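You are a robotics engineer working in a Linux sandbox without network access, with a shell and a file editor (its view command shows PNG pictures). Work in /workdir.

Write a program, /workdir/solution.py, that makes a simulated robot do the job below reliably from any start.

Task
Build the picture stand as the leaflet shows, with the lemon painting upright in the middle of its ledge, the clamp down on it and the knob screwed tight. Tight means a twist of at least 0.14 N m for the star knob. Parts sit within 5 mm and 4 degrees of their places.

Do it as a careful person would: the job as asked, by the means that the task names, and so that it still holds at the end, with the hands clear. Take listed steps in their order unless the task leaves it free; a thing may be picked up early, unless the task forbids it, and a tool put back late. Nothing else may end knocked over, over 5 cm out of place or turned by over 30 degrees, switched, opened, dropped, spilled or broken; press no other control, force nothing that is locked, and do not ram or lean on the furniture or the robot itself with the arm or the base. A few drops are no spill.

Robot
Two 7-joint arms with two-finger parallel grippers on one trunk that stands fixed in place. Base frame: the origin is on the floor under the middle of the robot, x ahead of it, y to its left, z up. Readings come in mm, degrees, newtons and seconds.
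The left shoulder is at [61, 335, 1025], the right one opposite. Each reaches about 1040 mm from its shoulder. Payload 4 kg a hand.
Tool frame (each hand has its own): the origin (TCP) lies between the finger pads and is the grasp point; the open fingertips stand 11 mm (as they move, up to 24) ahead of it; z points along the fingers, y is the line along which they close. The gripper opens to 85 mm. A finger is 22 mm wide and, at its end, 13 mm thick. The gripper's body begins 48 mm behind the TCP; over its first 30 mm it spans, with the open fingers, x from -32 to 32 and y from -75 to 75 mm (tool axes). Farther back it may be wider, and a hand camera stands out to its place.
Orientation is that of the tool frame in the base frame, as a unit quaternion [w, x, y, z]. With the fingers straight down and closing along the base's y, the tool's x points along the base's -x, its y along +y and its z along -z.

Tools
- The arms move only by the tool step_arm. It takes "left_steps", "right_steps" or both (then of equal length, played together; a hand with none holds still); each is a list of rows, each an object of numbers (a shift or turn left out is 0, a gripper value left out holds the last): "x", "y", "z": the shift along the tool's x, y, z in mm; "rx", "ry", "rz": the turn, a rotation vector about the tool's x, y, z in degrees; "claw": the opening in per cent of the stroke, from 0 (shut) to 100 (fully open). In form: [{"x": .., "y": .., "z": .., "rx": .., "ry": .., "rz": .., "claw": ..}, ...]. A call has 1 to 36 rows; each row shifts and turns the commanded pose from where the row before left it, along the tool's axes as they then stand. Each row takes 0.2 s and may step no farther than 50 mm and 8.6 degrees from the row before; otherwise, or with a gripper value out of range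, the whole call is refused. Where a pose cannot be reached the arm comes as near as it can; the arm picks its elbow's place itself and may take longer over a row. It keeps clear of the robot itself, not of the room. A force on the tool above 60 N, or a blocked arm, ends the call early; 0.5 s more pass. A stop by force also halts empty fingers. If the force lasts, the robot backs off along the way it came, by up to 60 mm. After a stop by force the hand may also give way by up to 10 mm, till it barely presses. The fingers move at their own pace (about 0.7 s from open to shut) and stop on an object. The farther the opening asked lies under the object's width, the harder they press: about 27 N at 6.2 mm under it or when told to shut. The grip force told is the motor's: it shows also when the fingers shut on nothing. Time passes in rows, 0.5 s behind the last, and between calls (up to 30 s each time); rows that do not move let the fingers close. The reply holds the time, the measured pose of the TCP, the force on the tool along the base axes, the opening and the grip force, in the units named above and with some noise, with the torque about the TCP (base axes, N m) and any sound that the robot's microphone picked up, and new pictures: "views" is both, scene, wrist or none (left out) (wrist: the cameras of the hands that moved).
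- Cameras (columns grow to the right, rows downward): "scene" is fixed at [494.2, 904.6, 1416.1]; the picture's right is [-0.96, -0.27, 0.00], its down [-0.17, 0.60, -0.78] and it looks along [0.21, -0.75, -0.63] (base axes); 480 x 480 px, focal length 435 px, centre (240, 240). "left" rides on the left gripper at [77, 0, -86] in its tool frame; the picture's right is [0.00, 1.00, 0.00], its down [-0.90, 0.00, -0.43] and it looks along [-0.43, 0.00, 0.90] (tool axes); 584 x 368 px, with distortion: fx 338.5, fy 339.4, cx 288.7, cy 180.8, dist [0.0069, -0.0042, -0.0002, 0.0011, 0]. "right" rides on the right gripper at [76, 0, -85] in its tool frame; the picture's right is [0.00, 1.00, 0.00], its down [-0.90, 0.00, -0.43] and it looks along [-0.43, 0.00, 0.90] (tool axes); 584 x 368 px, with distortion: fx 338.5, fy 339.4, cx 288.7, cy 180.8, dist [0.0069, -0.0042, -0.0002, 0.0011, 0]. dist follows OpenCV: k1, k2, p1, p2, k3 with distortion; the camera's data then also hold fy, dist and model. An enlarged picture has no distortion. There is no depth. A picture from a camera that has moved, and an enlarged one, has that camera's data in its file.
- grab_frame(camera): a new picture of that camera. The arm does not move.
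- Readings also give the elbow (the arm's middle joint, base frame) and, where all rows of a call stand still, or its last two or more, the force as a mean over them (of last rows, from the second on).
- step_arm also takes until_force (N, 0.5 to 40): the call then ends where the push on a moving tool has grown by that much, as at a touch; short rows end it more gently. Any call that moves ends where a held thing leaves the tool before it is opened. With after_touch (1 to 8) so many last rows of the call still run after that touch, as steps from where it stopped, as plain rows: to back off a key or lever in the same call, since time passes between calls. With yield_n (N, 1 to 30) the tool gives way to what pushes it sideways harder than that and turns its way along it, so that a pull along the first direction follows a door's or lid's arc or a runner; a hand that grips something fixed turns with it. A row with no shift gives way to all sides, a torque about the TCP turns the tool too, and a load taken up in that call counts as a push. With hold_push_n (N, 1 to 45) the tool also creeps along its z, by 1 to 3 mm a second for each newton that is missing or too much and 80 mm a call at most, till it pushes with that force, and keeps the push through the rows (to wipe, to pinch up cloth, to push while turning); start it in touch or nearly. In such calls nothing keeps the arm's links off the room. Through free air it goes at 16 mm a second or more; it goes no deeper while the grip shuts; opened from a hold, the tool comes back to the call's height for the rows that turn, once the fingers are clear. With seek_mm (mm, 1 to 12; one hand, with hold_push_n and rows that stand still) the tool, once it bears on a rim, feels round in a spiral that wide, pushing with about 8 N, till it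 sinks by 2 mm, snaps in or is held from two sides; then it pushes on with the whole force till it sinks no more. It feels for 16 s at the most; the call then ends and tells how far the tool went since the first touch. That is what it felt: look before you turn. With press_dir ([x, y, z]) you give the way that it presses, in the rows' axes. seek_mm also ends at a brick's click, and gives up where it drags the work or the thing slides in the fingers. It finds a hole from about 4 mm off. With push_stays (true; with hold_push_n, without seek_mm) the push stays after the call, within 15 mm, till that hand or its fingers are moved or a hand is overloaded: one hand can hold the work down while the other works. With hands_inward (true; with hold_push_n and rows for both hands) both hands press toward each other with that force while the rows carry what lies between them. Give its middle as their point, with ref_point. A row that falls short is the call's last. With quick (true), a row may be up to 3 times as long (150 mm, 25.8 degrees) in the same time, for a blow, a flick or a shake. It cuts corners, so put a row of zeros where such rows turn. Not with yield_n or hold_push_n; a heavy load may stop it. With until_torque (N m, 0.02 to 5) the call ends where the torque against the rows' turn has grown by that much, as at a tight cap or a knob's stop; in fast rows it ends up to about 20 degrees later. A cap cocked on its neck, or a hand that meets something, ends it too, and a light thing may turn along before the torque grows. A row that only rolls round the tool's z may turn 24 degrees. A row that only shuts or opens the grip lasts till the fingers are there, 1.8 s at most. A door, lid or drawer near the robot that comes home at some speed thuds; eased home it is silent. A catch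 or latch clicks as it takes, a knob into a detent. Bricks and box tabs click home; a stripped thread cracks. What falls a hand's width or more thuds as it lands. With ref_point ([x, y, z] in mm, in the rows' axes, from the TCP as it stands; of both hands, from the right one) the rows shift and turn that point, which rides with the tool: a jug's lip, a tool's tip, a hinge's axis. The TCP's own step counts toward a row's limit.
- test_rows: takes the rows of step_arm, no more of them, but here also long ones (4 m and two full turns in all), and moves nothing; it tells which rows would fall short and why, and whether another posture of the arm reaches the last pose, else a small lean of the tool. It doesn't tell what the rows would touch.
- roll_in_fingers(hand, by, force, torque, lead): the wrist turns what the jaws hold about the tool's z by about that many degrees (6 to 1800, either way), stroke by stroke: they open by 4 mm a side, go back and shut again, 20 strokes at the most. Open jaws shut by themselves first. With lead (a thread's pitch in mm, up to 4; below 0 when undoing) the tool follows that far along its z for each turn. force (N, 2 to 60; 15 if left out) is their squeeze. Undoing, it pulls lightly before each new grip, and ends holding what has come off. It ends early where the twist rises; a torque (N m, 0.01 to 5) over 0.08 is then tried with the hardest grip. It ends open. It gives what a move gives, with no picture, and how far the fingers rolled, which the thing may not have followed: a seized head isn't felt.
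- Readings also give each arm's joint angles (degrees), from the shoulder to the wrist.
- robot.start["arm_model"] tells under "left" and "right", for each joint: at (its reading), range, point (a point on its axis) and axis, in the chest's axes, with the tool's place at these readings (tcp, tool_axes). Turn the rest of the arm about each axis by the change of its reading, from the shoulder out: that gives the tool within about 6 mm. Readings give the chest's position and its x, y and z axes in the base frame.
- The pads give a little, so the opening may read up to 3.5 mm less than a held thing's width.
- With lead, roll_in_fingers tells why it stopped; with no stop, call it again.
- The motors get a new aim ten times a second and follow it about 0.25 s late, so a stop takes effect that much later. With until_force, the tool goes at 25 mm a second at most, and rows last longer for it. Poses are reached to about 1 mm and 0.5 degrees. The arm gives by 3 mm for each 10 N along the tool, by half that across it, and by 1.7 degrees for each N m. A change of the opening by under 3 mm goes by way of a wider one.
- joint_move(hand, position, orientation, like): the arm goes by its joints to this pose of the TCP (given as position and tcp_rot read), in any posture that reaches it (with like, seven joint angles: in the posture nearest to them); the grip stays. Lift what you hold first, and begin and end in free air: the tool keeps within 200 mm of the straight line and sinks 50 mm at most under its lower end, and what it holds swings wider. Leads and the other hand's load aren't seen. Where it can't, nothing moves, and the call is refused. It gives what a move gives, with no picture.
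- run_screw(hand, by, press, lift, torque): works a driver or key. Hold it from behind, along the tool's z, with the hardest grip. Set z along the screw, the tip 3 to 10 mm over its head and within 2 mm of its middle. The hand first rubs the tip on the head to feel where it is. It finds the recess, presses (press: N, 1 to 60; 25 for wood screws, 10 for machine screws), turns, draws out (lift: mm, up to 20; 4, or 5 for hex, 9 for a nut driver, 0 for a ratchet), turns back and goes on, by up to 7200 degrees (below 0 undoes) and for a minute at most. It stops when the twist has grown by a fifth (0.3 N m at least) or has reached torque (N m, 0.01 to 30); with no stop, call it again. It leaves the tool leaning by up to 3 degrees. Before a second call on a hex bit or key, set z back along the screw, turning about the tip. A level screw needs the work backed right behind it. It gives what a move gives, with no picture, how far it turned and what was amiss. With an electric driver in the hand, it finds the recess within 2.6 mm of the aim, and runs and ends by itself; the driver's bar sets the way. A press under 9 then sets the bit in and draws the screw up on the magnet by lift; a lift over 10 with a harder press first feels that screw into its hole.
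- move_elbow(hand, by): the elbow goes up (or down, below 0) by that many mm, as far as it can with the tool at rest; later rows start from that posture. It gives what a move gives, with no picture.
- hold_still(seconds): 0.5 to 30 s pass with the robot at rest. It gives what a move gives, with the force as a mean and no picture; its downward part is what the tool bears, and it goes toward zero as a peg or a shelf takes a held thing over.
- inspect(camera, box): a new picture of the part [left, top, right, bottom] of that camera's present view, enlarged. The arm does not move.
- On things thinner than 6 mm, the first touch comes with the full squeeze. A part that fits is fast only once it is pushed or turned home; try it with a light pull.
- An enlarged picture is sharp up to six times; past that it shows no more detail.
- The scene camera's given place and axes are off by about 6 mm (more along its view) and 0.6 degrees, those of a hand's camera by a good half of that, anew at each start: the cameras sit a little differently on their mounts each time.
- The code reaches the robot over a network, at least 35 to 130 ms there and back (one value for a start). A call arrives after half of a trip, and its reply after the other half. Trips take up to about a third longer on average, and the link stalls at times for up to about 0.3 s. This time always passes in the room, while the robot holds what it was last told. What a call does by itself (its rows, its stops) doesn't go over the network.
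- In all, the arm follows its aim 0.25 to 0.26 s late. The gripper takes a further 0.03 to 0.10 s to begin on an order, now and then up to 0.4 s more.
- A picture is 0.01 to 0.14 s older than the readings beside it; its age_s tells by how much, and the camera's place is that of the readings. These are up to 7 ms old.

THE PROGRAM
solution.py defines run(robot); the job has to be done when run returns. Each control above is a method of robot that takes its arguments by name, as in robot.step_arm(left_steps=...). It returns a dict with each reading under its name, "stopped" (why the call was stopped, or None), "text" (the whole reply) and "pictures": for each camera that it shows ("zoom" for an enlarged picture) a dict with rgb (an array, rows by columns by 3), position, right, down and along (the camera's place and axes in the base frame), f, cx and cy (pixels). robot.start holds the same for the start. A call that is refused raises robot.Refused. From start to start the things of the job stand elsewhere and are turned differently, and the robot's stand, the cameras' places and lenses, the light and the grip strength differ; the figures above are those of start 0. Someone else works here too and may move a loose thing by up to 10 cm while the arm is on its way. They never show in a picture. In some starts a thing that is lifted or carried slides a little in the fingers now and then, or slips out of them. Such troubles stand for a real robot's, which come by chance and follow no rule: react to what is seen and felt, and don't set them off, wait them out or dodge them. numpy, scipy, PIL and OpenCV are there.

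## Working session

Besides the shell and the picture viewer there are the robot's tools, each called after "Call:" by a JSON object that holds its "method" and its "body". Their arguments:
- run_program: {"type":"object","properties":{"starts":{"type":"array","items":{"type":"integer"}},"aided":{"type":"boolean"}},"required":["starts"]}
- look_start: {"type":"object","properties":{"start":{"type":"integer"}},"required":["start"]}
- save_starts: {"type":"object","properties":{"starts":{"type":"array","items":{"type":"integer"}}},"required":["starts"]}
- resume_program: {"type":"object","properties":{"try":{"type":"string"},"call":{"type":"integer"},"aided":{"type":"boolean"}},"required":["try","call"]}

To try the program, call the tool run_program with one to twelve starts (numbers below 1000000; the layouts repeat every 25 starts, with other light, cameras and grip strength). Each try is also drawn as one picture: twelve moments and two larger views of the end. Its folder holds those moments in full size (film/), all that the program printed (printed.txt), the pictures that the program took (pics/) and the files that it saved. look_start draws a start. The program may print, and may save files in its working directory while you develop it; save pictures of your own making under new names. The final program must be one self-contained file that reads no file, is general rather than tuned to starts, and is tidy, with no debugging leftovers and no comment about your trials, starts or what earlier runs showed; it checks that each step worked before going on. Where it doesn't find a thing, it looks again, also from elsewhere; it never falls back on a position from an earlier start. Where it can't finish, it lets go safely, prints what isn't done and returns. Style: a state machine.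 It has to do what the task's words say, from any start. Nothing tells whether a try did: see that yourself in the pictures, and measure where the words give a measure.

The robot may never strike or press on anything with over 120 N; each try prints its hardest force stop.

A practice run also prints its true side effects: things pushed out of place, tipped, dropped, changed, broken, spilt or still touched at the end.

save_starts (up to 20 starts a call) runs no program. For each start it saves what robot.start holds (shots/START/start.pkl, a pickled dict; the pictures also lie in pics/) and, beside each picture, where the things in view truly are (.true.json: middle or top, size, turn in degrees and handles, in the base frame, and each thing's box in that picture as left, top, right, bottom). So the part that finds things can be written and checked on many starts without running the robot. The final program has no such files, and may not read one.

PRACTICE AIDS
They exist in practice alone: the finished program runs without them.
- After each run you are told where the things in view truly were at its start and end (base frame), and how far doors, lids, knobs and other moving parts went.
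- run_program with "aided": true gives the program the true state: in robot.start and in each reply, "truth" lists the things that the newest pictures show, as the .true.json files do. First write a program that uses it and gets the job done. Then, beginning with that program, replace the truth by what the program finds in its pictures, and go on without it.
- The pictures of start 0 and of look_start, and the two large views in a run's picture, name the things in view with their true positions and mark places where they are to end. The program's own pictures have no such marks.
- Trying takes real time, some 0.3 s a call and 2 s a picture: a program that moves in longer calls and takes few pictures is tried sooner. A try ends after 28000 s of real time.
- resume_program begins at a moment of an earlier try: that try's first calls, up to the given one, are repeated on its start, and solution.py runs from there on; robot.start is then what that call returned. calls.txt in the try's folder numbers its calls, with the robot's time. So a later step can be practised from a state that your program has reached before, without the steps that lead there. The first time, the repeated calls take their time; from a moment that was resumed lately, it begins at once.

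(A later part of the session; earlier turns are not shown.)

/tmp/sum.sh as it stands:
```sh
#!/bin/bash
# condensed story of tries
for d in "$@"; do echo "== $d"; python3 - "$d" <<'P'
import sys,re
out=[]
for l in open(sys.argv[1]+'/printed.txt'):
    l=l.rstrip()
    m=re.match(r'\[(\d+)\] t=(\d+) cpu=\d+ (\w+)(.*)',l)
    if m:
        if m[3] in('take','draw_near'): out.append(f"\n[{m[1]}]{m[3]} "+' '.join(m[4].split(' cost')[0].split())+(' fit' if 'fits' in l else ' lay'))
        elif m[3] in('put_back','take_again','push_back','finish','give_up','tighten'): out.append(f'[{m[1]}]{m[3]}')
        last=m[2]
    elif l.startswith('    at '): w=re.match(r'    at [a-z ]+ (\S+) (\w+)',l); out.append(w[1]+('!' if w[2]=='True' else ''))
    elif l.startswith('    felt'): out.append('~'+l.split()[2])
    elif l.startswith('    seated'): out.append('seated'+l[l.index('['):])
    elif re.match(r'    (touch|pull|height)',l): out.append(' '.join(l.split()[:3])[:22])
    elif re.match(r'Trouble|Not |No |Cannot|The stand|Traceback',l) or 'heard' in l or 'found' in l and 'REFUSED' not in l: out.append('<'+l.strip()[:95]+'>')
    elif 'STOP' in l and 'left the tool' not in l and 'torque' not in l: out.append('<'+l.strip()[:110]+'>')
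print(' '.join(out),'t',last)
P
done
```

```bash
cd /workdir; /tmp/sum.sh runs/025_*
```

```text
== runs/025_start25

[32]take mast left lay 
[60]take base left lay 
[90]take mast left fit 20.7 3.3 0.4! seated[2.2 1.1] 
[136]take right post left fit 26.2! ~14.3 3.1 -0.0 seated[0.9 0.3] 
[185]take left post left fit <Trouble: the left post is no longer where it was> <[202] found left post [692. 356. 748.] up [-0. -1.  0.]> 
[202]take left post left fit 20.1 3.2 -0.3! seated[1.7 0.4] 
[247]take ledge left fit 241.5 4.9 -0.1 seated[0.6 0.4] 
[293]take rail left fit 106.7 28.8 23.7 11.4 4.5 0.5 seated[2.8 0.8] 
[352]draw_near painting right lay 
[378]take painting right fit 2.7 0.2! seated[1.9 0.3] 
[420]take clamp right fit 68.5 5.0 0.3 seated[3.6 1.2] 
[463]take knob right fit touch True -4.8 pull False -5.2 [509]tighten height -7.35 None height -9.48 None height -10.19 the [531]finish <The stand is built and the knob is tight> t 1223
== runs/025_start26

[32]take base left lay 
[61]take mast left fit 26.9! ~15.5 5.4 0.6! seated[0.6 0.9] 
[110]take right post left fit 26.3! ~20.4 4.8 0.2! seated[0.8 0.5] 
[161]take left post left fit 26.9! ~20.6 3.9 0.1 seated[0.7 0.7] 
[214]take ledge left fit 240.7 206.6! 9.9 9.0 2.6 9.8 8.6 2.9 <Trouble: the ledge does not go home> 242.3 7.7 2.1 9.6 8.3 1.8 2.2 seated[0.7 0.4] 
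[332]take rail left fit 108.2 29.1 25.4 10.7 3.3 -0.2 seated[2.7 0.6] 
[389]draw_near painting right lay 
[413]take painting left fit 2.8 0.2! seated[1.5 1.3] 
[456]take clamp right fit 68.5 4.0 0.2 seated[3.4 1. ] 
[498]take knob right fit touch True -3.6 pull False -4.9 [543]tighten height -7.24 None height -9.22 None height -10.15 the [565]finish <The stand is built and the knob is tight> t 1182
== runs/025_start31

[33]take base left lay 
[63]take mast left fit 19.9 4.2 0.7! seated[2.8 0.9] 
[110]take right post left fit 21.2 3.8 0.2! seated[1.  0.7] 
[160]take left post left fit 26.6! ~20.7 3.3 -0.5! seated[0.7 0.7] 
[217]take ledge left fit 243.2 3.7 0.4! seated[0.4 0.5] 
[268]take rail left fit 106.9 28.5 24.0 12.5 5.0 0.4 seated[2.8 0.7] 
[324]draw_near painting right lay 
[348]take painting left fit 2.7 0.4 seated[1.2 0.6] 
[391]take clamp right fit 69.1 4.5 -0.6 seated[2.6 2. ] 
[433]take knob right fit touch False -3.9 pull False -5.0 [479]tighten height -7.29 None height -9.2 None height -10.15 the [501]finish <The stand is built and the knob is tight> t 1080
== runs/025_start32

[32]take base left lay 
[62]take mast left fit <Trouble: the mast did not come up> <[87] found mast [718. 322. 747.] up [-0. -1. -0.]> 
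[87]take mast left fit <Trouble: the mast is no longer where it was> <[104] found mast [652. 345. 747.] up [-0. -1. -0.]> 
[104]take mast left fit 20.9 3.7 0.3! seated[1.3 0.8] 
[151]take right post left fit 29.0! ~24.6 ~15.9 4.2 0.8! seated[0.5 0.7] 
[204]take left post left fit 22.0 4.4 0.2! seated[0.2 0.8] 
[256]take ledge left fit 241.7 1.6 0.2! seated[0.5 0.3] 
[301]take rail left fit 107.1 27.3 23.8 11.2 3.6 0.2 seated[3.  0.5] 
[361]take painting right fit 3.6 0.5 seated[0.6 1.8] 
[401]take clamp right fit 69.1 3.8 0.2 seated[3.  1.5] 
[444]take knob right fit touch False -4.3 pull False -4.9 [489]tighten height -7.43 None height -9.98 None height -10.25 the [511]finish <Not seen at its place: right post> t 1105
== runs/025_start34

[32]take base left lay 
[63]take mast left fit 22.0 4.3 0.4 2.9! 3.2! 3.2! 3.6! <Trouble: the mast does not go home> 27.3! ~18.7 4.0 0.3 2.9! 2.8! 2.9! 3.1! <Trouble: the mast does not go home> 22.6 4.2 0.8! 3.4! 2.8! 3.4! 2.8! <Trouble: the mast does not go home> 24.8! ~11.6 4.3 0.3! 2.6! 2.9! 2.7! 2.5! <Trouble: the mast does not go home> 21.8 3.1 0.7 3.1! 3.0! 3.2! 3.0! <Trouble: the mast does not go home> 25.8! ~15.3 5.4 0.2! 2.5! 2.9! 2.9! 3.0! <Trouble: the mast does not go home> 21.7 5.3 0.6 3.2! 3.5! 3.3! 3.8! <Trouble: the mast does not go home> 20.8 3.8 0.5! 3.3! 3.1! 3.1! 3.6! <Trouble: the mast does not go home> [505]give_up <Not done: fitting the mast, fitting the right post, fitting the left post, fitting the ledge, f> t 736
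== runs/025_start36

[33]take mast left fit 26.2! ~18.6 3.5 0.6! seated[0.7 1. ] 
[80]take right post left fit 19.4 3.7 0.7 seated[0.6 0.6] 
[129]take left post left fit <Trouble: the left post did not come up> <[157] found left post [683. 260. 750.] up [ 1.  0. -0.]> 
[157]take left post left fit 20.3 4.2 0.1 seated[2.8 1.5] 
[205]take ledge right lay 
[238]take ledge right fit 240.5 2.0 -0.1! seated[0.8 0.1] 
[284]take rail left fit 107.4 30.6 26.2 11.4 5.0 0.4 seated[2.  0.9] 
[338]draw_near painting right lay 
[360]take painting right fit 4.1 0.3 seated[2.  0.2] 
[400]take clamp right fit <Trouble: the fingers stand at 57 mm on the clamp> 
[416]take clamp right fit <Trouble: the fingers stand at 57 mm on the clamp> 
[428]take clamp right fit <Trouble: the fingers stand at 56 mm on the clamp> 
[441]take clamp right fit <Trouble: the fingers stand at 56 mm on the clamp> 
[452]take clamp right lay <Trouble: the fingers stand at 55 mm on the clamp> 
[467]take clamp right lay <Trouble: the fingers stand at 55 mm on the clamp> 
[478]take clamp right lay <Trouble: the fingers stand at 55 mm on the clamp> [487]give_up <Not done: fitting the clamp, fitting the knob, tightening the knob> t 966
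```

```bash
cd /workdir; sed -n 1,60p runs/025_start34/printed.txt | cut -c1-200; ls runs/025_start34 | head -60 | tr '\n' ' '; echo; grep -n "clamp" runs/025_start36/printed.txt | head -20; ls runs/025_start36 | tr '\n' ' '
```

```text
[0] t=0 cpu=5 survey
table 0.25119057006587125 0.2817090847420328 [ 1.63 -0.87 -1.74  0.13  0.05 -0.05 -2.83 -0.29  4.49  0.06  0.17  0.35  0.  ]
    base [0.84]
    painting [0.66]
    ledge [0.86, 0.39, 0.44]
    mast [0.89, 0.8, 0.51, 0.67, 0.51]
    rail [0.89]
    right post [0.8, 0.78, 0.65, 0.65, 0.64]
    left post [0.78, 0.65, 0.64]
    clamp [0.65]
    knob [0.69, 0.55, 0.34]
    block [0.68]
[32] t=75 cpu=34 search
[32] t=75 cpu=34 choose_site
site [630.  99.] -90 652 []
site [624.  99.] -90 653 []
site [625.  95.] -83 653 []
site [645.  99.] -87 640 []
site [624.  95.] -97 680 []
[32] t=75 cpu=58 choose_move
[32] t=75 cpu=58 take base left cost 10 w 52 grasp [ -2. -28.  39.] [ 0.3 -0.2 -0.9] [645.  99.]
    [35] confirm base 931 0.79 0.78 [-0.9 -0.1 -0.   0.  -0.   0. ]
    [37] confirm base 560 0.79 0.74 [ 0.2 -0.  -0.   0.   0.   0. ]
    [39] confirm base 393 0.75 0.74 [ 0.1  0.2 -0.   0.   0.  -0. ]
[43] t=128 cpu=58 carry
[50] t=144 cpu=59 set_down
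    [63] confirm base 2744 0.73 0.67 [ 0.2  0.2 -0.   0.   0.  -0.1]
[63] t=168 cpu=67 search
[63] t=168 cpu=67 choose_move
[63] t=168 cpu=68 take mast left cost 65 w 28 grasp [  0. -21. 193.] [0.  0.9 0.5] fits
    [67] confirm mast 390 0.95 0.93 [ 0.6 -0.  -0.3 -0.  -0.1 -0. ]
    [69] confirm mast 372 0.95 0.94 [ 0.1 -0.   0.7 -0.  -0.  -0. ]
    [71] confirm mast 295 0.87 0.87 [-0.   0.   1.7 -0.   0.  -0. ]
[75] t=194 cpu=68 carry
    [79] base 0.73 [ 0.1 -0.6 0.3]
   [83 joint_move] REFUSED it found no way there; nothing moved
[85] t=217 cpu=69 insert
    [89] base 0.72 [-0.1 0.5 -0.1]; HELD mast 724 0.78 0.75 d[ 5.1 -0.1 -1.6 -0.6 -0.1 0.3] at[-0.2 2. 55.  0.1 0.  0.6]
    [98] base 0.76 [ 0.1 -0.1 -0.1]; HELD mast 1454 0.83 0.82 d[-0.1 -0.2 -0.1 -0.2 -0.1 0.2] at[-0.8 0.1 35.1 0.1 0.2 0.3]
    at mast 22.0 False [-0.3 -0.8  0.3]
    at mast 4.3 False [ 0.8 -0.1 -1.3]
    at mast 0.4 False [-0.7  0.3  4.2]
    [106] base 0.82 [ 0.1 -0.1 -0.1]; HELD mast 801 0.81 0.80 d[-2.2 -0.  1.4 -0.2 0.3 -0.1] at[ 0.2 0.2 3. -0.2 -0.  0.4]
    at mast 2.9 True [-0.2 -0.1  1.9]
    [112] base 0.81 [ 0. -0.1 0. ]; HELD mast 800 0.82 0.81 d[-0.1 -0.  0.2 -0.2 -0.1 0. ] at[ 0.3 0.2 3.1 -0.1 0.  0.1]
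    at mast 3.2 True [-0.2 -0.4  1.5]
    [118] base 0.81 [-0.  0.1 0. ]; HELD mast 796 0.83 0.82 d[-0.2 -0.  0.1 -0.2 0.  0. ] at[ 0.2 0.3 3.4 0.1 -0.  0.2]
    at mast 3.2 True [-0.4 -1.3  1.4]
    [124] base 0.81 [-0. 0. 0.]; HELD mast 792 0.83 0.82 d[-0.2 -0.  0.1 -0.2 0.1 0.1] at[ 0.2 0.3 3.5 0.1 -0.1 0.2]
    at mast 3.6 True [ 0.1 -1.5  0. ]
    [130] base 0.81 [-0. -0.1 -0. ]; HELD mast 789 0.83 0.82 d[ 0.1 -0.  0. -0.2 -0.1 0. ] at[ 0.3 0.2 3.6 -0.1 -0.6 0.2]
Trouble: the mast does not go home
[131] t=269 cpu=75 recover
[133] t=275 cpu=75 search
[133] t=275 cpu=75 choose_way
[133] t=275 cpu=75 carry
    [137] base 0.73 [ 0.1 -0.1 0.2]
[138] t=284 cpu=76 insert
    [142] base 0.73 [-0.2 0.3 -0.1]; HELD mast 701 0.81 0.79 d[ 2.4 -0. -1.5 -0.3 -0.2 0. ] at[ 1.  1. 56.8 0.2 -0.2 0.3]
    [151] base 0.76 [ 0.2 -0. -0. ]; HELD mast 1455 0.82 0.82 d[ 0.4 0.1 -0.3 -0.1 -0.  0.1] at[-0.4 0.2 35.9 0.2 -0.1 0.4]
calls.txt film film.png m106_0.jpg m106_1.jpg m106_2.jpg m112_0.jpg m112_1.jpg m112_2.jpg m118_0.jpg m118_1.jpg m118_2.jpg m124_0.jpg m124_1.jpg m124_2.jpg m130_0.jpg m130_1.jpg m130_2.jpg m137_0.jpg m142_0.jpg m142_1.jpg m142_2.jpg m151_0.jpg m151_1.jpg m151_2.jpg m151_3.jpg m151_4.jpg m160_0.jpg m160_1.jpg m160_2.jpg m166_0.jpg m166_1.jpg m166_2.jpg m172_0.jpg m172_1.jpg m172_2.jpg m178_0.jpg m178_1.jpg m178_2.jpg m184_0.jpg m184_1.jpg m184_2.jpg m191_0.jpg m196_0.jpg m196_1.jpg m196_2.jpg m205_0.jpg m205_1.jpg m205_2.jpg m205_3.jpg m205_4.jpg m213_0.jpg m213_1.jpg m213_2.jpg m219_0.jpg m219_1.jpg m219_2.jpg m225_0.jpg m225_1.jpg m225_2.jpg 
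10:    clamp [0.68, 0.36]
150:[400] t=786 cpu=183 take clamp right cost 86 w 50 grasp [  0. -12.  24.] [0.  1.  0.3] fits
151:    [407] confirm clamp 446 0.55 0.52 [ 1.   0.  -0.  -0.   0.3  0. ]
152:    [409] confirm clamp 408 0.6 0.57 [ 0.2  0.   0.3  0.  -0.1  0. ]
153:    [411] confirm clamp 355 0.78 0.74 [-0.1  0.  -0.2 -0.   0.4  0. ]
154:Trouble: the fingers stand at 57 mm on the clamp
158:[416] t=816 cpu=183 take clamp right cost 88 w 50 grasp [  0. -12.  24.] [0.  1.  0.3] fits
159:    [419] confirm clamp 446 0.55 0.53 [-1.3  0.   0.4 -0.   0.5 -0. ]
160:    [421] confirm clamp 408 0.58 0.57 [ 0.   0.   0.1 -0.   0.1  0. ]
161:    [423] confirm clamp 358 0.78 0.74 [-0.1  0.  -0.4 -0.   0.1  0. ]
162:Trouble: the fingers stand at 57 mm on the clamp
166:[428] t=833 cpu=184 take clamp right cost 85 w 50 grasp [  0. -12.  24.] [0.  1.  0.3] fits
167:    [432] confirm clamp 446 0.56 0.51 [ 0.8  0.   0.3 -0.  -0.7  0. ]
168:    [434] confirm clamp 405 0.6 0.57 [ 0.2  0.   0.3 -0.   0.1  0. ]
169:    [436] confirm clamp 358 0.78 0.73 [ 0.1  0.  -0.4 -0.  -0.   0. ]
170:Trouble: the fingers stand at 56 mm on the clamp
174:[441] t=852 cpu=184 take clamp right cost 88 w 50 grasp [  0. -12.  24.] [0.  1.  0.3] fits
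175:    [444] confirm clamp 447 0.54 0.51 [ 1.4  0.   0.4 -0.  -0.6 -0. ]
176:    [446] confirm clamp 408 0.59 0.58 [ 0.3  0.  -0.  -0.  -0.   0. ]
177:    [448] confirm clamp 354 0.79 0.73 [-0.   0.  -0.3 -0.   0.1  0. ]
calls.txt f157_leftpost_0.jpg f157_leftpost_1.jpg f157_leftpost_2.jpg film film.png m106_0.jpg m106_1.jpg m106_2.jpg m115_0.jpg m115_1.jpg m115_2.jpg m115_3.jpg m115_4.jpg m123_0.jpg m123_1.jpg m123_2.jpg m129_0.jpg m129_1.jpg m171_0.jpg m181_0.jpg m181_1.jpg m181_2.jpg m191_0.jpg m191_1.jpg m191_2.jpg m191_3.jpg m191_4.jpg m199_0.jpg m199_1.jpg m199_2.jpg m205_0.jpg m205_1.jpg m255_0.jpg m263_0.jpg m263_1.jpg m263_2.jpg m267_0.jpg m267_1.jpg m267_2.jpg m278_0.jpg m278_1.jpg m278_2.jpg m284_0.jpg m284_1.jpg m297_0.jpg m306_0.jpg m306_1.jpg m306_2.jpg m310_0.jpg m310_1.jpg m310_2.jpg m324_0.jpg m324_1.jpg m324_2.jpg m324_3.jpg m324_4.jpg m332_0.jpg m332_1.jpg m332_2.jpg m338_0.jpg m338_1.jpg m375_0.jpg m382_0.jpg m382_1.jpg m382_2.jpg m387_0.jpg m387_1.jpg m387_2.jpg m394_0.jpg m394_1.jpg m394_2.jpg m400_0.jpg m400_1.jpg m47_0.jpg m56_0.jpg m56_1.jpg m56_2.jpg m65_0.jpg m65_1.jpg m65_2.jpg m65_3.jpg m65_4.jpg m74_0.jpg m74_1.jpg m74_2.jpg m80_0.jpg m80_1.jpg m97_0.jpg pics printed.txt s_carry_168.pkl s_carry_217.pkl s_carry_252.pkl s_carry_294.pkl s_carry_371.pkl s_carry_44.pkl s_carry_94.pkl s_choose_move_129.pkl s_choose_move_157.pkl s_choose_move_205.pkl s_choose_move_238.pkl s_choose_move_284.pkl s_choose_move_33.pkl s_choose_move_338.pkl s_choose_move_360.pkl s_choose_move_400.pkl s_choose_move_416.pkl s_choose_move_428.pkl s_choose_move_441.pkl s_choose_move_452.pkl s_choose_move_467.pkl s_choose_move_478.pkl s_choose_move_80.pkl s_choose_site_33.pkl s_draw_near_338.pkl s_give_up_487.pkl s_insert_102.pkl s_insert_177.pkl s_insert_259.pkl s_insert_302.pkl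 s_insert_378.pkl s_insert_52.pkl s_recover_144.pkl s_recover_413.pkl s_recover_425.pkl s_recover_438.pkl s_recover_449.pkl s_recover_464.pkl s_recover_475.pkl s_search_147.pkl s_search_238.pkl s_search_33.pkl s_search_416.pkl s_search_428.pkl s_search_441.pkl s_search_452.pkl s_search_467.pkl s_search_478.pkl s_set_down_225.pkl s_survey_0.pkl s_take_129.pkl s_take_157.pkl s_take_205.pkl s_take_238.pkl s_take_284.pkl s_take_33.pkl s_take_360.pkl s_take_400.pkl s_take_416.pkl s_take_428.pkl s_take_441.pkl s_take_452.pkl s_take_467.pkl s_take_478.pkl s_take_80.pkl solution.py 
```

```bash
cd /workdir; cat dev/h_parts.py
```

```text
ORDER = ("mast", "right post", "left post", "ledge", "rail", "painting", "clamp", "knob")
BEAM = shift(0.0, -22.5, 46.0) @ turn(EX, -12.0)
MORTISE = 28.0
MAST_TOP = 290.0 - MORTISE
POST_SPACING = 90.0
INSERT = shift(0.0, -17.0, 36.0) @ turn(EX, 90.0)
STAR = (29.0, 42.7)
STUD = 12.5
KNOB_ON_ITS_SIDE = shift(0.0, -20.0, 2.65) @ turn(EX, -70.3)
IN_REST = shift(z=6.0)
IN_BLOCK = shift(z=19.0 - STUD)


def base_shape():
    s = Shape()
    for k in (1, -1):
        s.block((k * 114.2, k * 135.8, -102.3, 102.3, 0, 38), 3.0)
    s.block((-117, 117, 62.3, 87.5, 9.5, 29), 3.0)
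    s.block((-114, 114, -30, 22, -33.8, 0), T=BEAM)
    s.hole(0, 0, 14.0, 7.0, 1, BEAM)
    for k in (1, -1):
        s.hole(k * POST_SPACING, 0, 10.0, 8.0, 1, BEAM)
    return s.finish()


def mast_shape():
    s = Shape()
    s.block((-14, 14, -7, 7, 0, 273.5))
    s.taper([(273.5, 14, 7), (283.3, 12.3, 5.4), (290, 7.5, 3.5)])
    s.rows = s.rows[np.abs(s.rows[:, 2] - 272.5) > 0.01]
    return s.finish()


def post_shape():
    s = Shape()
    s.block((-10, 10, -8, 8, 0, 163))
    s.block((-6, 6, -5, 5, 163, 181))
    return s.finish()


def ledge_shape():
    s = Shape()
    s.block((-110, 110, -44, -9.2, 0, 13))
    s.block((-110, 110, -44, -35, 12.99, 21))
    s.block((-26, 26, -13.9, 16.7, 0, 36))
    s.hole(0, 36, 14.45, 7.4, 1)
    s.hole(0, 0, 14.45, 7.4, -1)
    return s.finish()


def rail_shape():
    s = Shape()
    s.block((-110, 110, -14, 14, 0, 18))
    for z, up in ((18, 1), (0, -1)):
        s.hole(0, z, 14.45, 7.45, up)
        for k in (1, -1):
            s.hole(k * POST_SPACING, z, 6.45, 5.4, up)
    return s.finish()


def painting_shape():
    s = Shape()
    s.block((-100, 100, -8.6, 8.6, 0, 160), 0.6)
    return s.finish()


def clamp_shape():
    s = Shape()
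    s.block((-25, 25, -16.5, 16.4, 0, 54))
    s.block((-25, 25, -42.4, -16.5, 0, 9))
    s.block((-25, 25, -42.4, -33.3, -8, 0))
    s.hole(0, 54, 14.5, 7.35, 1)
    s.hole(0, 0, 14.5, 7.35, -1)
    s.ring(INSERT, 5.4)
    s.ring(INSERT, 3.2, True)
    return s.finish()


def knob_shape():
    s = Shape()
    s.rod(3.0, 0, STUD)
    s.rod(7.0, STUD, STAR[0])
    s.ring(shift(z=STUD) @ turn(EX, 180), 7.0, rounding=0.45)
    a = np.radians(np.arange(12) * 30.0)
    star = np.tile([15.6, 12.1], 6)[:, None] * np.c_[np.cos(a), np.sin(a), 0 * a]
    s.outline(star + STAR[1] * EZ, EZ, 1.0)
    s.outline(star[::-1] + STAR[0] * EZ, -EZ, 1.0)
    for k in range(0, 12, 2):
        s.edge(star[k] + STAR[0] * EZ, star[k] + STAR[1] * EZ, unit(np.cross(star[k] - star[k - 1], EZ)),
               unit(np.cross(star[k + 1] - star[k], EZ)), 2.0)
    for k in range(3):
        s.block((-7, 7, -12, 12, *STAR), T=turn(EZ, 60 * k), edges=False)
    return s.finish()


def rest_shape():
    s = Shape()
    for k in (1, -1):
        s.block((-60, 60, k * 9.2, k * 35, 0, 22))
    s.block((-60, 60, -9.2, 9.2, 0, 5.7), edges=False)
    return s.finish()


def block_shape():
    s = Shape()
    s.block((-30, 30, -30, 30, 0, 19))
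    s.ring(shift(z=19), 3.6, True)
    s.finish()
    s.boxes = Boxes.of([(-30, 30, 3 * k, 30 * k, 0, 19) for k in (1, -1)])
    return s


class Grip:
    """Tool poses, in a part's frame, that close on two opposite faces of a box of it."""

    def __init__(self, shape, span, axis, anchors, cost, T=np.eye(4),
                 depths=(1.0, 3.0, 5.0, 9.0, 14.0), angles=np.arange(0.0, 360.0, 15.0)):
        low, high = np.array(span, float).reshape(3, 2).T
        self.width = high[axis] - low[axis]
        closing, tip = np.eye(3)[axis], fingertip(self.width)
        turns = np.array([tool_frame((0, 0, 0), rot(closing, a) @ np.roll(closing, 1), side * closing)
                          for a in angles for side in (1, -1)])
        t, a, d = (g.ravel() for g in np.meshgrid(range(len(turns)), range(len(anchors)), depths))
        poses = turns[t]
        poses[:, :3, 3] = np.array(anchors, float)[a] + poses[:, :3, 2] * (d - tip)[:, None]
        pad = np.array([(x, 0, tip - z, 1) for x in np.linspace(-9, 9, 5) for z in np.linspace(1.5, 34.5, 12)])
        spots = (poses @ pad.T)[:, :3].transpose(0, 2, 1)
        area = 13.2 * ((spots > low) & (spots < high)).all(2).sum(1)
        poses = T @ poses
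        room = np.minimum(*(gap(hand_boxes(self.width + 12.0).at(poses @ shift(z=-back)), shape.boxes, 10.0)
                            for back in (0.0, 20.0)))
        keep = (area > 110.0) & (room > 2.5)
        self.poses = poses[keep]
        self.cost = (50.0 * np.maximum(0.0, 1.0 - area / 330.0) + np.broadcast_to(cost, len(anchors))[a])[keep]


def stick_grips(shape, half_x, half_y, length, best):
    heights = np.arange(55.0, length - 20.0, 15.0)
    span, anchors = (-half_x, half_x, -half_y, half_y, 0, length), heights[:, None] * EZ
    return [Grip(shape, span, axis, anchors, 0.15 * np.abs(heights - best) + 10.0 * axis,
                 depths=(-3.0, -1.0, 1.0, 3.0, 5.0, 10.0)) for axis in (0, 1)]


def base_grips(shape):
    places = np.arange(-80.0, 81.0, 20.0)
    return [Grip(shape, (-114, 114, -30, 22, -34, 0), 1, [(x, -4, -17) for x in places],
                 0.4 * np.abs(places), BEAM, depths=(3.0, 7.0, 11.0))]


def ledge_grips(shape):
    places = np.array([-95.0, -75.0, -55.0, 55.0, 75.0, 95.0])
    sleeve = [(0, y, z) for y in (-6, 0, 6) for z in (18, 24, 29)]
    return [Grip(shape, (-26, 26, -13.9, 16.7, 0, 36), 0, sleeve, 0.0, depths=(3.0, 8.0, 13.0)),
            Grip(shape, (-110, 110, -44, -9.2, 0, 13), 1, [(x, -26.6, 6.5) for x in places], 0.3 * np.abs(places)),
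            Grip(shape, (-110, 110, -44, -35, 0, 21), 2, [(x, -30, 10.5) for x in places], 0.4 * np.abs(places))]


def rail_grips(shape):
    places = np.arange(-90.0, 91.0, 15.0)
    return [Grip(shape, (-110, 110, -14, 14, 0, 18), axis, [(x, 0, 9) for x in places],
                 0.15 * np.abs(places), depths=(-6.0, -2.0, 1.0, 3.5, 6.0, 11.0)) for axis in (1, 2)]


def painting_grips(shape):
    rim = [(x, 0, z) for x in np.arange(-90.0, 91.0, 15.0) for z in (8, 152)]
    rim += [(x, 0, z) for x in (-92, 92) for z in np.arange(20.0, 141.0, 20.0)]
    return [Grip(shape, (-100, 100, -8.6, 8.6, 0, 160), 1, rim, [0.25 * abs(x) for x, _, _ in rim],
                 depths=(3.0, 7.0, 12.0))]


def clamp_grips(shape):
    span, depths = (-25, 25, -16.5, 16.4, 0, 54), (3.0, 8.0, 13.0)
    return [Grip(shape, span, 0, [(0, 0, z) for z in (18, 27, 36)], (2.0, 0.0, 2.0), depths=depths),
            Grip(shape, span, 1, [(x, 0, 34) for x in (-10, 0, 10)], 15.0, depths=depths),
            Grip(shape, span, 2, [(x, 0, 27) for x in (-10, 0, 10)], 15.0, depths=depths)]


def knob_grips(shape):
    """Across two sides of the star, across two of its points, and across the neck."""
    kinds = (((-9, 9, -13.5, 13.5, *STAR), 36.0, 0.0, 0, (2.0, 6.0)),
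             ((-13, 13, -15, 15, *STAR), 35.0, 20.0, 30, (0.0, 2.0, 5.0)),
             ((-9, 9, -7, 7, STUD, STAR[0]), 17.0, 20.0, 30, (0.0, 2.0, 5.0)))
    return [Grip(shape, span, 1, [height * EZ], cost, turn(EZ, a + roll), depths)
            for span, height, cost, roll, depths in kinds for a in (0, 60, 120)]


class Part:
    """A thing on the table: its model, its place in the stand and what is known of it.

    The seat is given in the beam's frame, and the entry is the lift above the seat at which the
    part first meets the stand. Twins are the turns that leave it the same.
    """

    def __init__(self, name, shape, material, usual, grips=None, seat=None, entry=0.0, twins=()):
        self.name, self.shape, self.material, self.seat, self.entry = name, shape, material, seat, entry
        self.grips = grips(shape) if grips else []
        self.twins = self.lookalikes = [np.eye(4), *twins]
        self.rests = [moved(usual, -apply(usual, shape.middle) * (1, 1, 0))]
        self.rests += [T for T in shape.resting_poses(self.twins)
                       if all(T[2, :3] @ (usual @ twin)[2, :3] < 0.97 for twin in self.twins)]
        self.layings = self.rests
        self.pose = self.hold = self.last_seen = None
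        self.fitted = self.stuck = self.upset = False

    def boxes(self):
        return self.shape.boxes.at(self.pose)


def in_its_rest(part, pose):
    return part.name == "painting" and pose[2, 2] > 0.99 and abs((pose @ inv(IN_REST))[2, 3] - TABLE_HEIGHT) < 3.0


def over_the_block(part, pose, block):
    """Whether it is the knob, upright with its stud at the hole of the block."""
    return (part.name == "knob" and pose[2, 2] > 0.95 and block.pose is not None
            and np.linalg.norm((pose - block.pose)[:2, 3]) < 15.0)


def stood_up(painting):
    """The upright pose of a painting that leans in the play of its rest."""
    return frame(apply(painting, 8.0 * EZ) - 8.0 * EZ, rot(EZ, heading(painting)))


def rest_under(painting):
    return stood_up(painting) @ inv(IN_REST)


def half_turns(height):
    return [turn(EZ, 180)] + [shift(z=height) @ turn(axis, 180) for axis in (EX, EY)]


def make_parts():
    upright, lying, clamp_seat = np.eye(4), turn(EX, -90), shift(z=173.0)
    parts = [Part("base", base_shape(), "beech", upright, base_grips),
             Part("mast", mast_shape(), "beech", shift(z=7) @ lying, lambda s: stick_grips(s, 14, 7, 273, 100),
                  shift(z=-MORTISE), MORTISE, [turn(EZ, 180)])]
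    parts += [Part(f"{side} post", post_shape(), "beech", shift(z=8) @ lying,
                   lambda s: stick_grips(s, 10, 8, 163, 85), shift(x, 0, -MORTISE), MORTISE, [turn(EZ, 180)])
              for side, x in (("right", POST_SPACING), ("left", -POST_SPACING))]
    parts += [Part("ledge", ledge_shape(), "beech", upright, ledge_grips, shift(), MAST_TOP),
              Part("rail", rail_shape(), "beech", upright, rail_grips, shift(z=163.0 - MORTISE), 127.0,
                   half_turns(18.0)),
              Part("painting", painting_shape(), "canvas", IN_REST, painting_grips, shift(0, -24.0, 13.0), 23.0),
              Part("clamp", clamp_shape(), "beech", shift(z=16.4) @ lying, clamp_grips, clamp_seat, MAST_TOP - 173.0),
              Part("knob", knob_shape(), "plastic", upright, knob_grips, clamp_seat @ INSERT, 0.0,
                   [turn(EZ, a) for a in range(60, 360, 60)]),
              Part("rest", rest_shape(), "walnut", upright, twins=[turn(EZ, 180)]),
              Part("block", block_shape(), "walnut", upright, twins=[turn(EZ, a) for a in (90, 180, 270)])]
    parts = {part.name: part for part in parts}
    parts["painting"].lookalikes = [np.eye(4)] + half_turns(160.0)
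    parts["knob"].rests[-1] = KNOB_ON_ITS_SIDE
    return parts
```

```bash
cd /workdir; cat mont.py; python3 - <<'E'
import cv2,numpy as np
ims=[cv2.imread(f'runs/025_start34/{n}.jpg') for n in ('m89_0','m89_1','m106_0','m106_1')]
im=np.vstack([np.hstack(ims[:2]),np.hstack(ims[2:])]); cv2.imwrite('/tmp/a.png',cv2.resize(im,None,fx=.8,fy=.8,interpolation=cv2.INTER_AREA))
E
ls runs/025_start36/pics | tail -50 | tr '\n' ' '; sed -n 400,416p runs/025_start36/calls.txt | cut -c1-200
```

```text
import sys
from PIL import Image, ImageDraw
def mont(files,out,cols=2,scale=1.0):
    ims=[Image.open(f).convert('RGB') for f in files]
    ims=[i.resize((int(i.width*scale),int(i.height*scale)),Image.LANCZOS) for i in ims]
    w=max(i.width for i in ims);h=max(i.height for i in ims)
    rows=(len(ims)+cols-1)//cols
    M=Image.new('RGB',(w*cols,h*rows))
    for k,i in enumerate(ims):
        ImageDraw.Draw(i).text((3,3),'/'.join(files[k].split('/')[-3::2]),fill=(255,255,0))
        M.paste(i,((k%cols)*w,(k//cols)*h))
    M.save(out)
if __name__=='__main__':
    mont(sys.argv[4:],sys.argv[1],int(sys.argv[2]),float(sys.argv[3]))
436_left.json 436_left.png 437_zoom.json 437_zoom.png 441_left.json 441_left.png 443_right.json 443_right.png 450_right.json 450_right.png 452_right.json 452_right.png 454_right.json 454_right.png 462_right.json 462_right.png 465_right.json 465_right.png 467_right.json 467_right.png 476_right.json 476_right.png 478_right.json 478_right.png 480_right.json 480_right.png 488_right.json 488_right.png 490_right.json 490_right.png 492_right.json 492_right.png 503_right.json 503_right.png 505_right.json 505_right.png 507_right.json 507_right.png 516_right.json 516_right.png 518_right.json 518_right.png 520_right.json 520_right.png 527_right.json 527_right.png 529_right.json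 529_right.png 531_right.json 531_right.png 400 786.5 s grab_frame
401 789.0 s joint_move
402 791.0 s joint_move
403 794.1 s joint_move
404 797.0 s joint_move
405 800.1 s joint_move
406 801.2 s step_arm
407 801.3 s grab_frame
408 804.1 s step_arm
409 804.2 s grab_frame
410 807.0 s step_arm
411 807.1 s grab_frame
412 807.9 s step_arm
413 809.4 s step_arm
414 811.0 s hold_still
415 811.9 s step_arm
416 816.1 s step_arm
```

View /tmp/a.png

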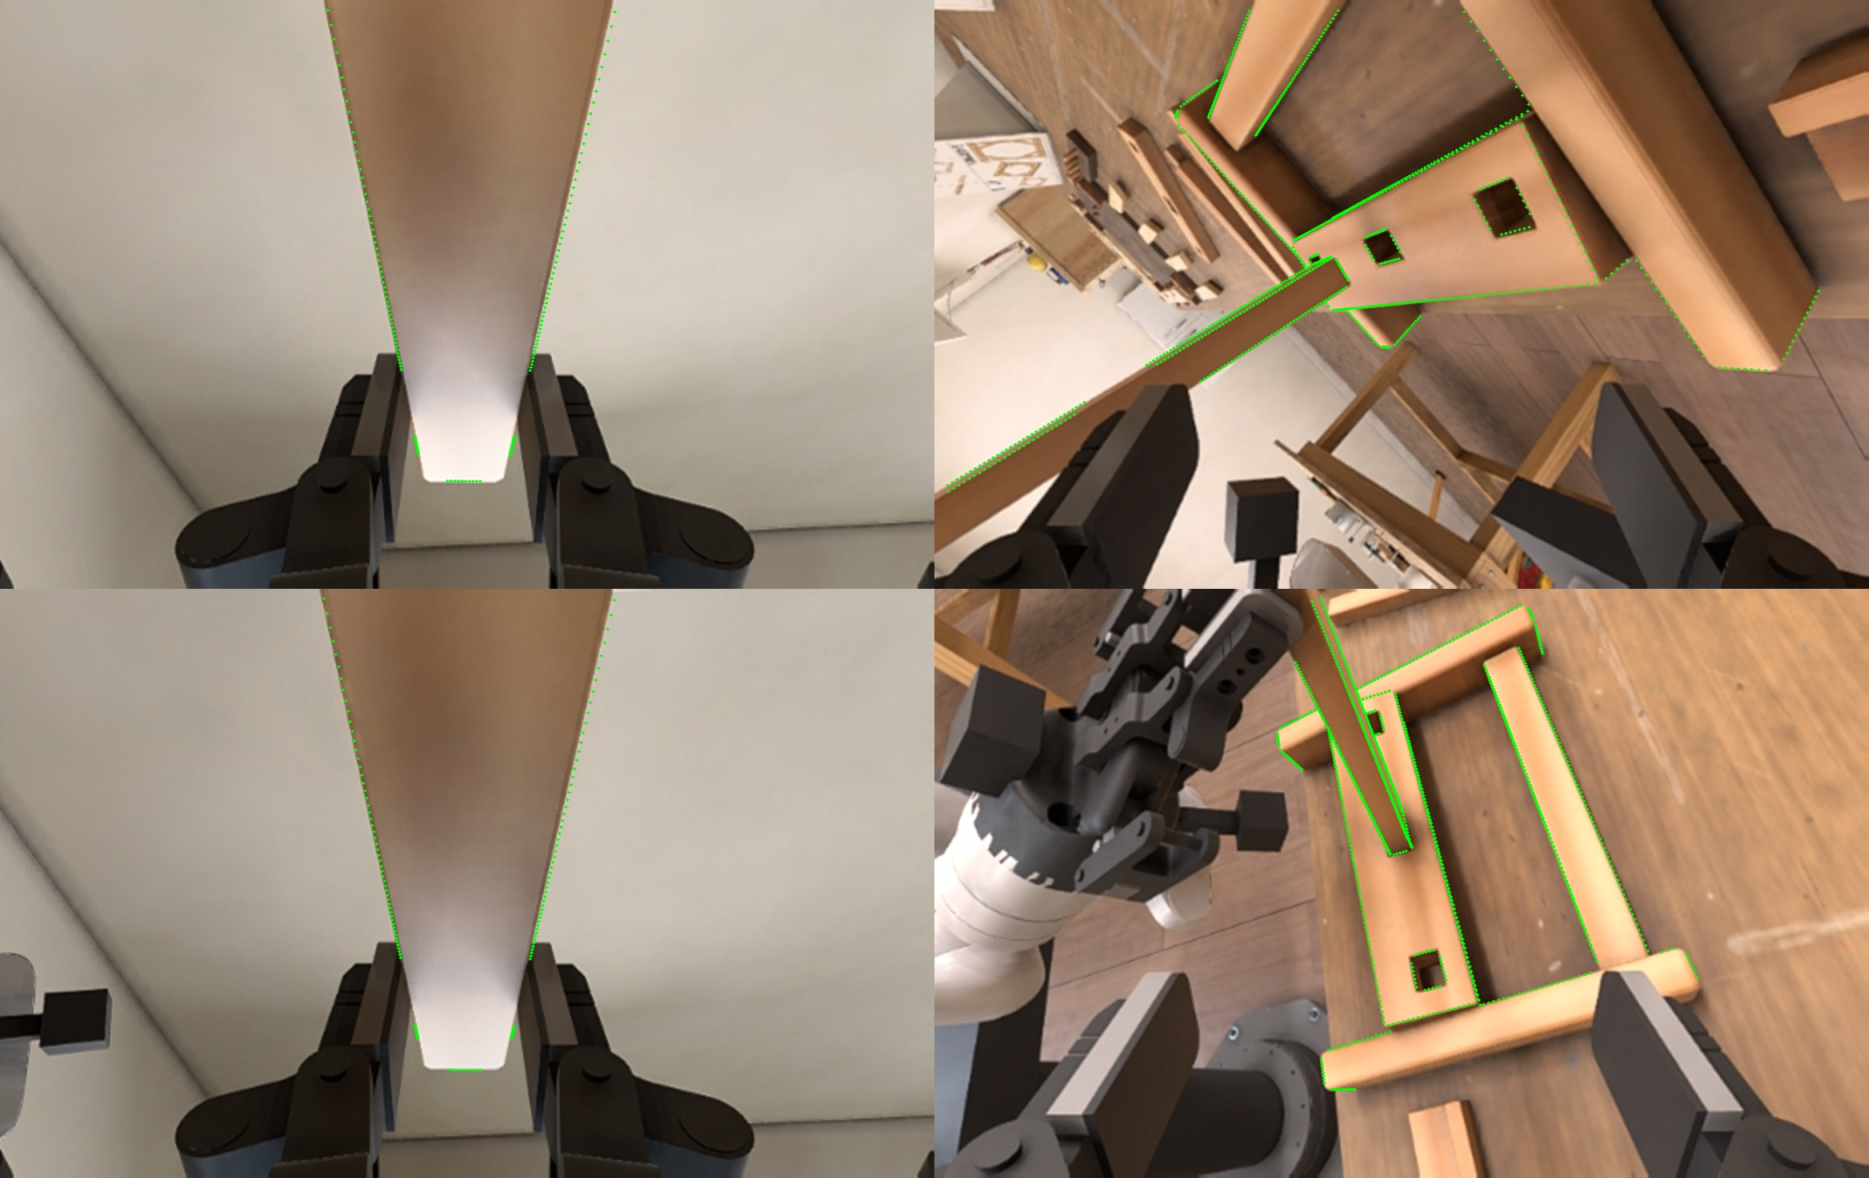

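```bash
cd /workdir; awk '/take ledge/{f=1} /take rail/{f=0} f' runs/025_start26/printed.txt | cut -c1-250; python3 mont.py /tmp/a.png 2 1.4 runs/025_start36/pics/{450,452,454,492}_right.png
```

```text
[214] t=395 cpu=96 take ledge left cost 14 w 52 grasp [ 0. -9. 38.] [ 0.   0.7 -0.7] fits
    [223] confirm ledge 851 0.68 0.63 [-0.   0.1 -0.   0.  -0.   0.1]
    [225] confirm ledge 691 0.69 0.45 [ 0.2 -0.9 -0.   0.  -0.  -0. ]
    [227] confirm ledge 426 0.65 0.49 [-0.3 -0.2 -0.   0.   0.  -0.2]
[230] t=430 cpu=97 carry
    [233] base 0.81 [-0.1 -0.6 0. ]; left post 297 0.77 0.77 [ 0. -0.2 -0. -0.8 0.  0.1]
[237] t=449 cpu=104 insert
    [241] base 0.82 [-0.1 0.3 -0. ]; left post 298 0.78 0.78 [ 0. -0.2 -0. -0.7 0.  0.1]; HELD ledge 1036 0.58 0.56 d[ 0.1 0.  0.7 0.3 -1.5 -0.2] at[ 0.9  2.1 294.2  1.8 -0.4 -0.2]
    [245] base 0.81 [ 0.2 -0.6 0. ]; left post 298 0.79 0.79 [ 0. -0.2 -0. -0.7 0.  0.1]; HELD ledge 1125 0.67 0.58 d[ 0.3 0. -1.1 0.1 -1.  0.3] at[ -0.6  5.8 270.4  0.  0.4 -0.4]
    at ledge 240.7 False [-0.2 -0.1 -0.9]
    at ledge 206.6 True [ 0.9  0.1 -3.1]
    [252] base 0.80 [ 0.3 0.4 -0. ]; left post 814 0.70 0.36 [-0. -0.2 -0. -0.8 -0.  0.2]; HELD ledge 1316 0.63 0.57 d[-0.1 0.  0.8 -0.  2.  0. ] at[ 0.1  2.6 205.2 -2.4 -0.2 -0.1]
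    at ledge 9.9 False [ 3.2 -0.4 -0.8]
    [260] base 0.80 [-0.3 -0.1 -0. ]; mast 859 0.37 0.08 [-0. -0.3 0. -1.3 -0. -0.1]; left post 530 0.79 0.52 [-0. -0.2 -0. -0.7 0.  0.2]; HELD ledge 1641 0.57 0.55 d[-0.4 0. -0.2 -0.1 -0.9 -0.1] at[-0.1 -0.5 10.4 1.  0.  0. ]
    at ledge 9.0 False [2.2 0.9 0. ]
    at ledge 2.6 False [ 0.9 -0.3 -0.9]
    [267] base 0.80 [-0.4 -1.1 0. ]; left post 525 0.81 0.47 [-0. -0.2 -0. -0.8 0.  0.2]; HELD ledge 1688 0.57 0.54 d[-0.8 -0. -0.4 0.4 -1.  0.2] at[-0.2 1.  3.8 1.1 -0.2 -0.3]
    at ledge 9.8 False [ 2.7 -0.5 -1.4]
    [273] base 0.81 [ 0.4 -0.6 0. ]; mast 860 0.35 0.12 [-0.1 -0.3 -0. -1.5 -0.6 -0. ]; left post 468 0.83 0.50 [-0. -0.3 -0. -0.7 0.  0.3]; HELD ledge 1453 0.60 0.54 d[ 0.9 0.1 0.8 -0.3 1.7 -0.2] at[-1.1 -0.5 8.4 -1.4 -0. -0. ]
    at ledge 8.6 False [ 2.8  0.1 -1. ]
    at ledge 2.9 False [ 2.5  0.2 -0.7]
    [280] base 0.81 [-0.4 -0.1 -0. ]; mast 862 0.34 0.14 [ 0. -0.3 0. -1.5 -0.  0. ]; left post 476 0.81 0.48 [-0. -0.3 -0. -0.7 -0.  0.2]; HELD ledge 1627 0.56 0.54 d[-0.9 -0. -0.7 0.3 -1.6 0.1] at[-0.2 0.5 4.1 1.7 -0.  0. ]
Trouble: the ledge does not go home
[281] t=520 cpu=111 recover
[284] t=538 cpu=111 search
[284] t=538 cpu=111 choose_way
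[284] t=538 cpu=111 carry
    [287] base 0.83 [-0. -1.5 0.1]; left post 297 0.82 0.82 [ 0. -0.2 0. -0.8 0.  0.1]
[288] t=542 cpu=112 insert
    [292] base 0.83 [ 0.1 -0.1 0. ]; left post 297 0.80 0.80 [ 0. -0.2 0. -0.8 0.  0.1]; HELD ledge 928 0.65 0.64 d[ 1.2 0. -0.3 -0.2 -0.4 -0.1] at[ 0.2  0.4 293.7  0.2  0.2  0. ]
    [296] base 0.82 [-0. -0.1 0. ]; left post 302 0.81 0.57 [ 0. -0.2 0. -0.8 0.  0.1]; HELD ledge 1127 0.64 0.60 d[ 0.1 0. -0.  0.2 -0.  0.1] at[ -0.9  6.2 268.9 -1.1 -0.1 -0.2]
    at ledge 242.3 False [-0.9 -0.3 -1.2]
    at ledge 7.7 False [ 1.3  0.6 -1.4]
    at ledge 2.1 False [ 1.1  1.5 -0.4]
    [307] base 0.80 [ 0.  0.4 -0.1]; left post 523 0.82 0.48 [-0. -0.2 0. -0.8 -0.  0.2]; HELD ledge 1692 0.58 0.52 d[-1.1 -0.  0.1 0.2 -0.4 0. ] at[ 1.  1.2 2.7 0.1 -0.4 -0.3]
    at ledge 9.6 False [-0.6  1.4  0. ]
    [313] base 0.80 [-0.1 -0.3 0. ]; left post 530 0.82 0.49 [-0. -0.3 0. -0.8 -0.  0.3]; HELD ledge 1501 0.54 0.53 d[ 0.7 0. -0.2 -0.3 0.1 -0.1] at[ 0.6 0.9 9.2 -0.1 -0.3 -0.1]
    at ledge 8.3 False [ 0.6  0.4 -0.9]
    at ledge 1.8 False [ 0.9  0.  -1. ]
    [320] base 0.80 [-0.  0.2 -0. ]; left post 528 0.81 0.45 [-0. -0.3 0. -0.8 -0.  0.2]; HELD ledge 1688 0.58 0.52 d[-0.7 -0.  0.2 0.3 -0.2 0.2] at[ 0.6 1.4 2.4 0.1 -0.4 -0.4]
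    at ledge 2.2 False [-0.1 -0.6  0.6]
    [326] base 0.80 [ 0.1 -0.1 0. ]; left post 528 0.80 0.46 [-0. -0.2 0. -0.8 -0.  0.2]; HELD ledge 1682 0.58 0.53 d[ 0. -0.  0.2 0.1 -0.1 -0. ] at[ 0.1 1.5 2.  0.1 -0.4 -0.4]
    [332] base 0.80 [0.1 0.3 0.1]; ledge 1687 0.54 0.47 [-0.4 0.5 -0.1 -0.2 -0.  0.3]
    seated ledge [0.7 0.4]
[332] t=616 cpu=118 choose_move
```

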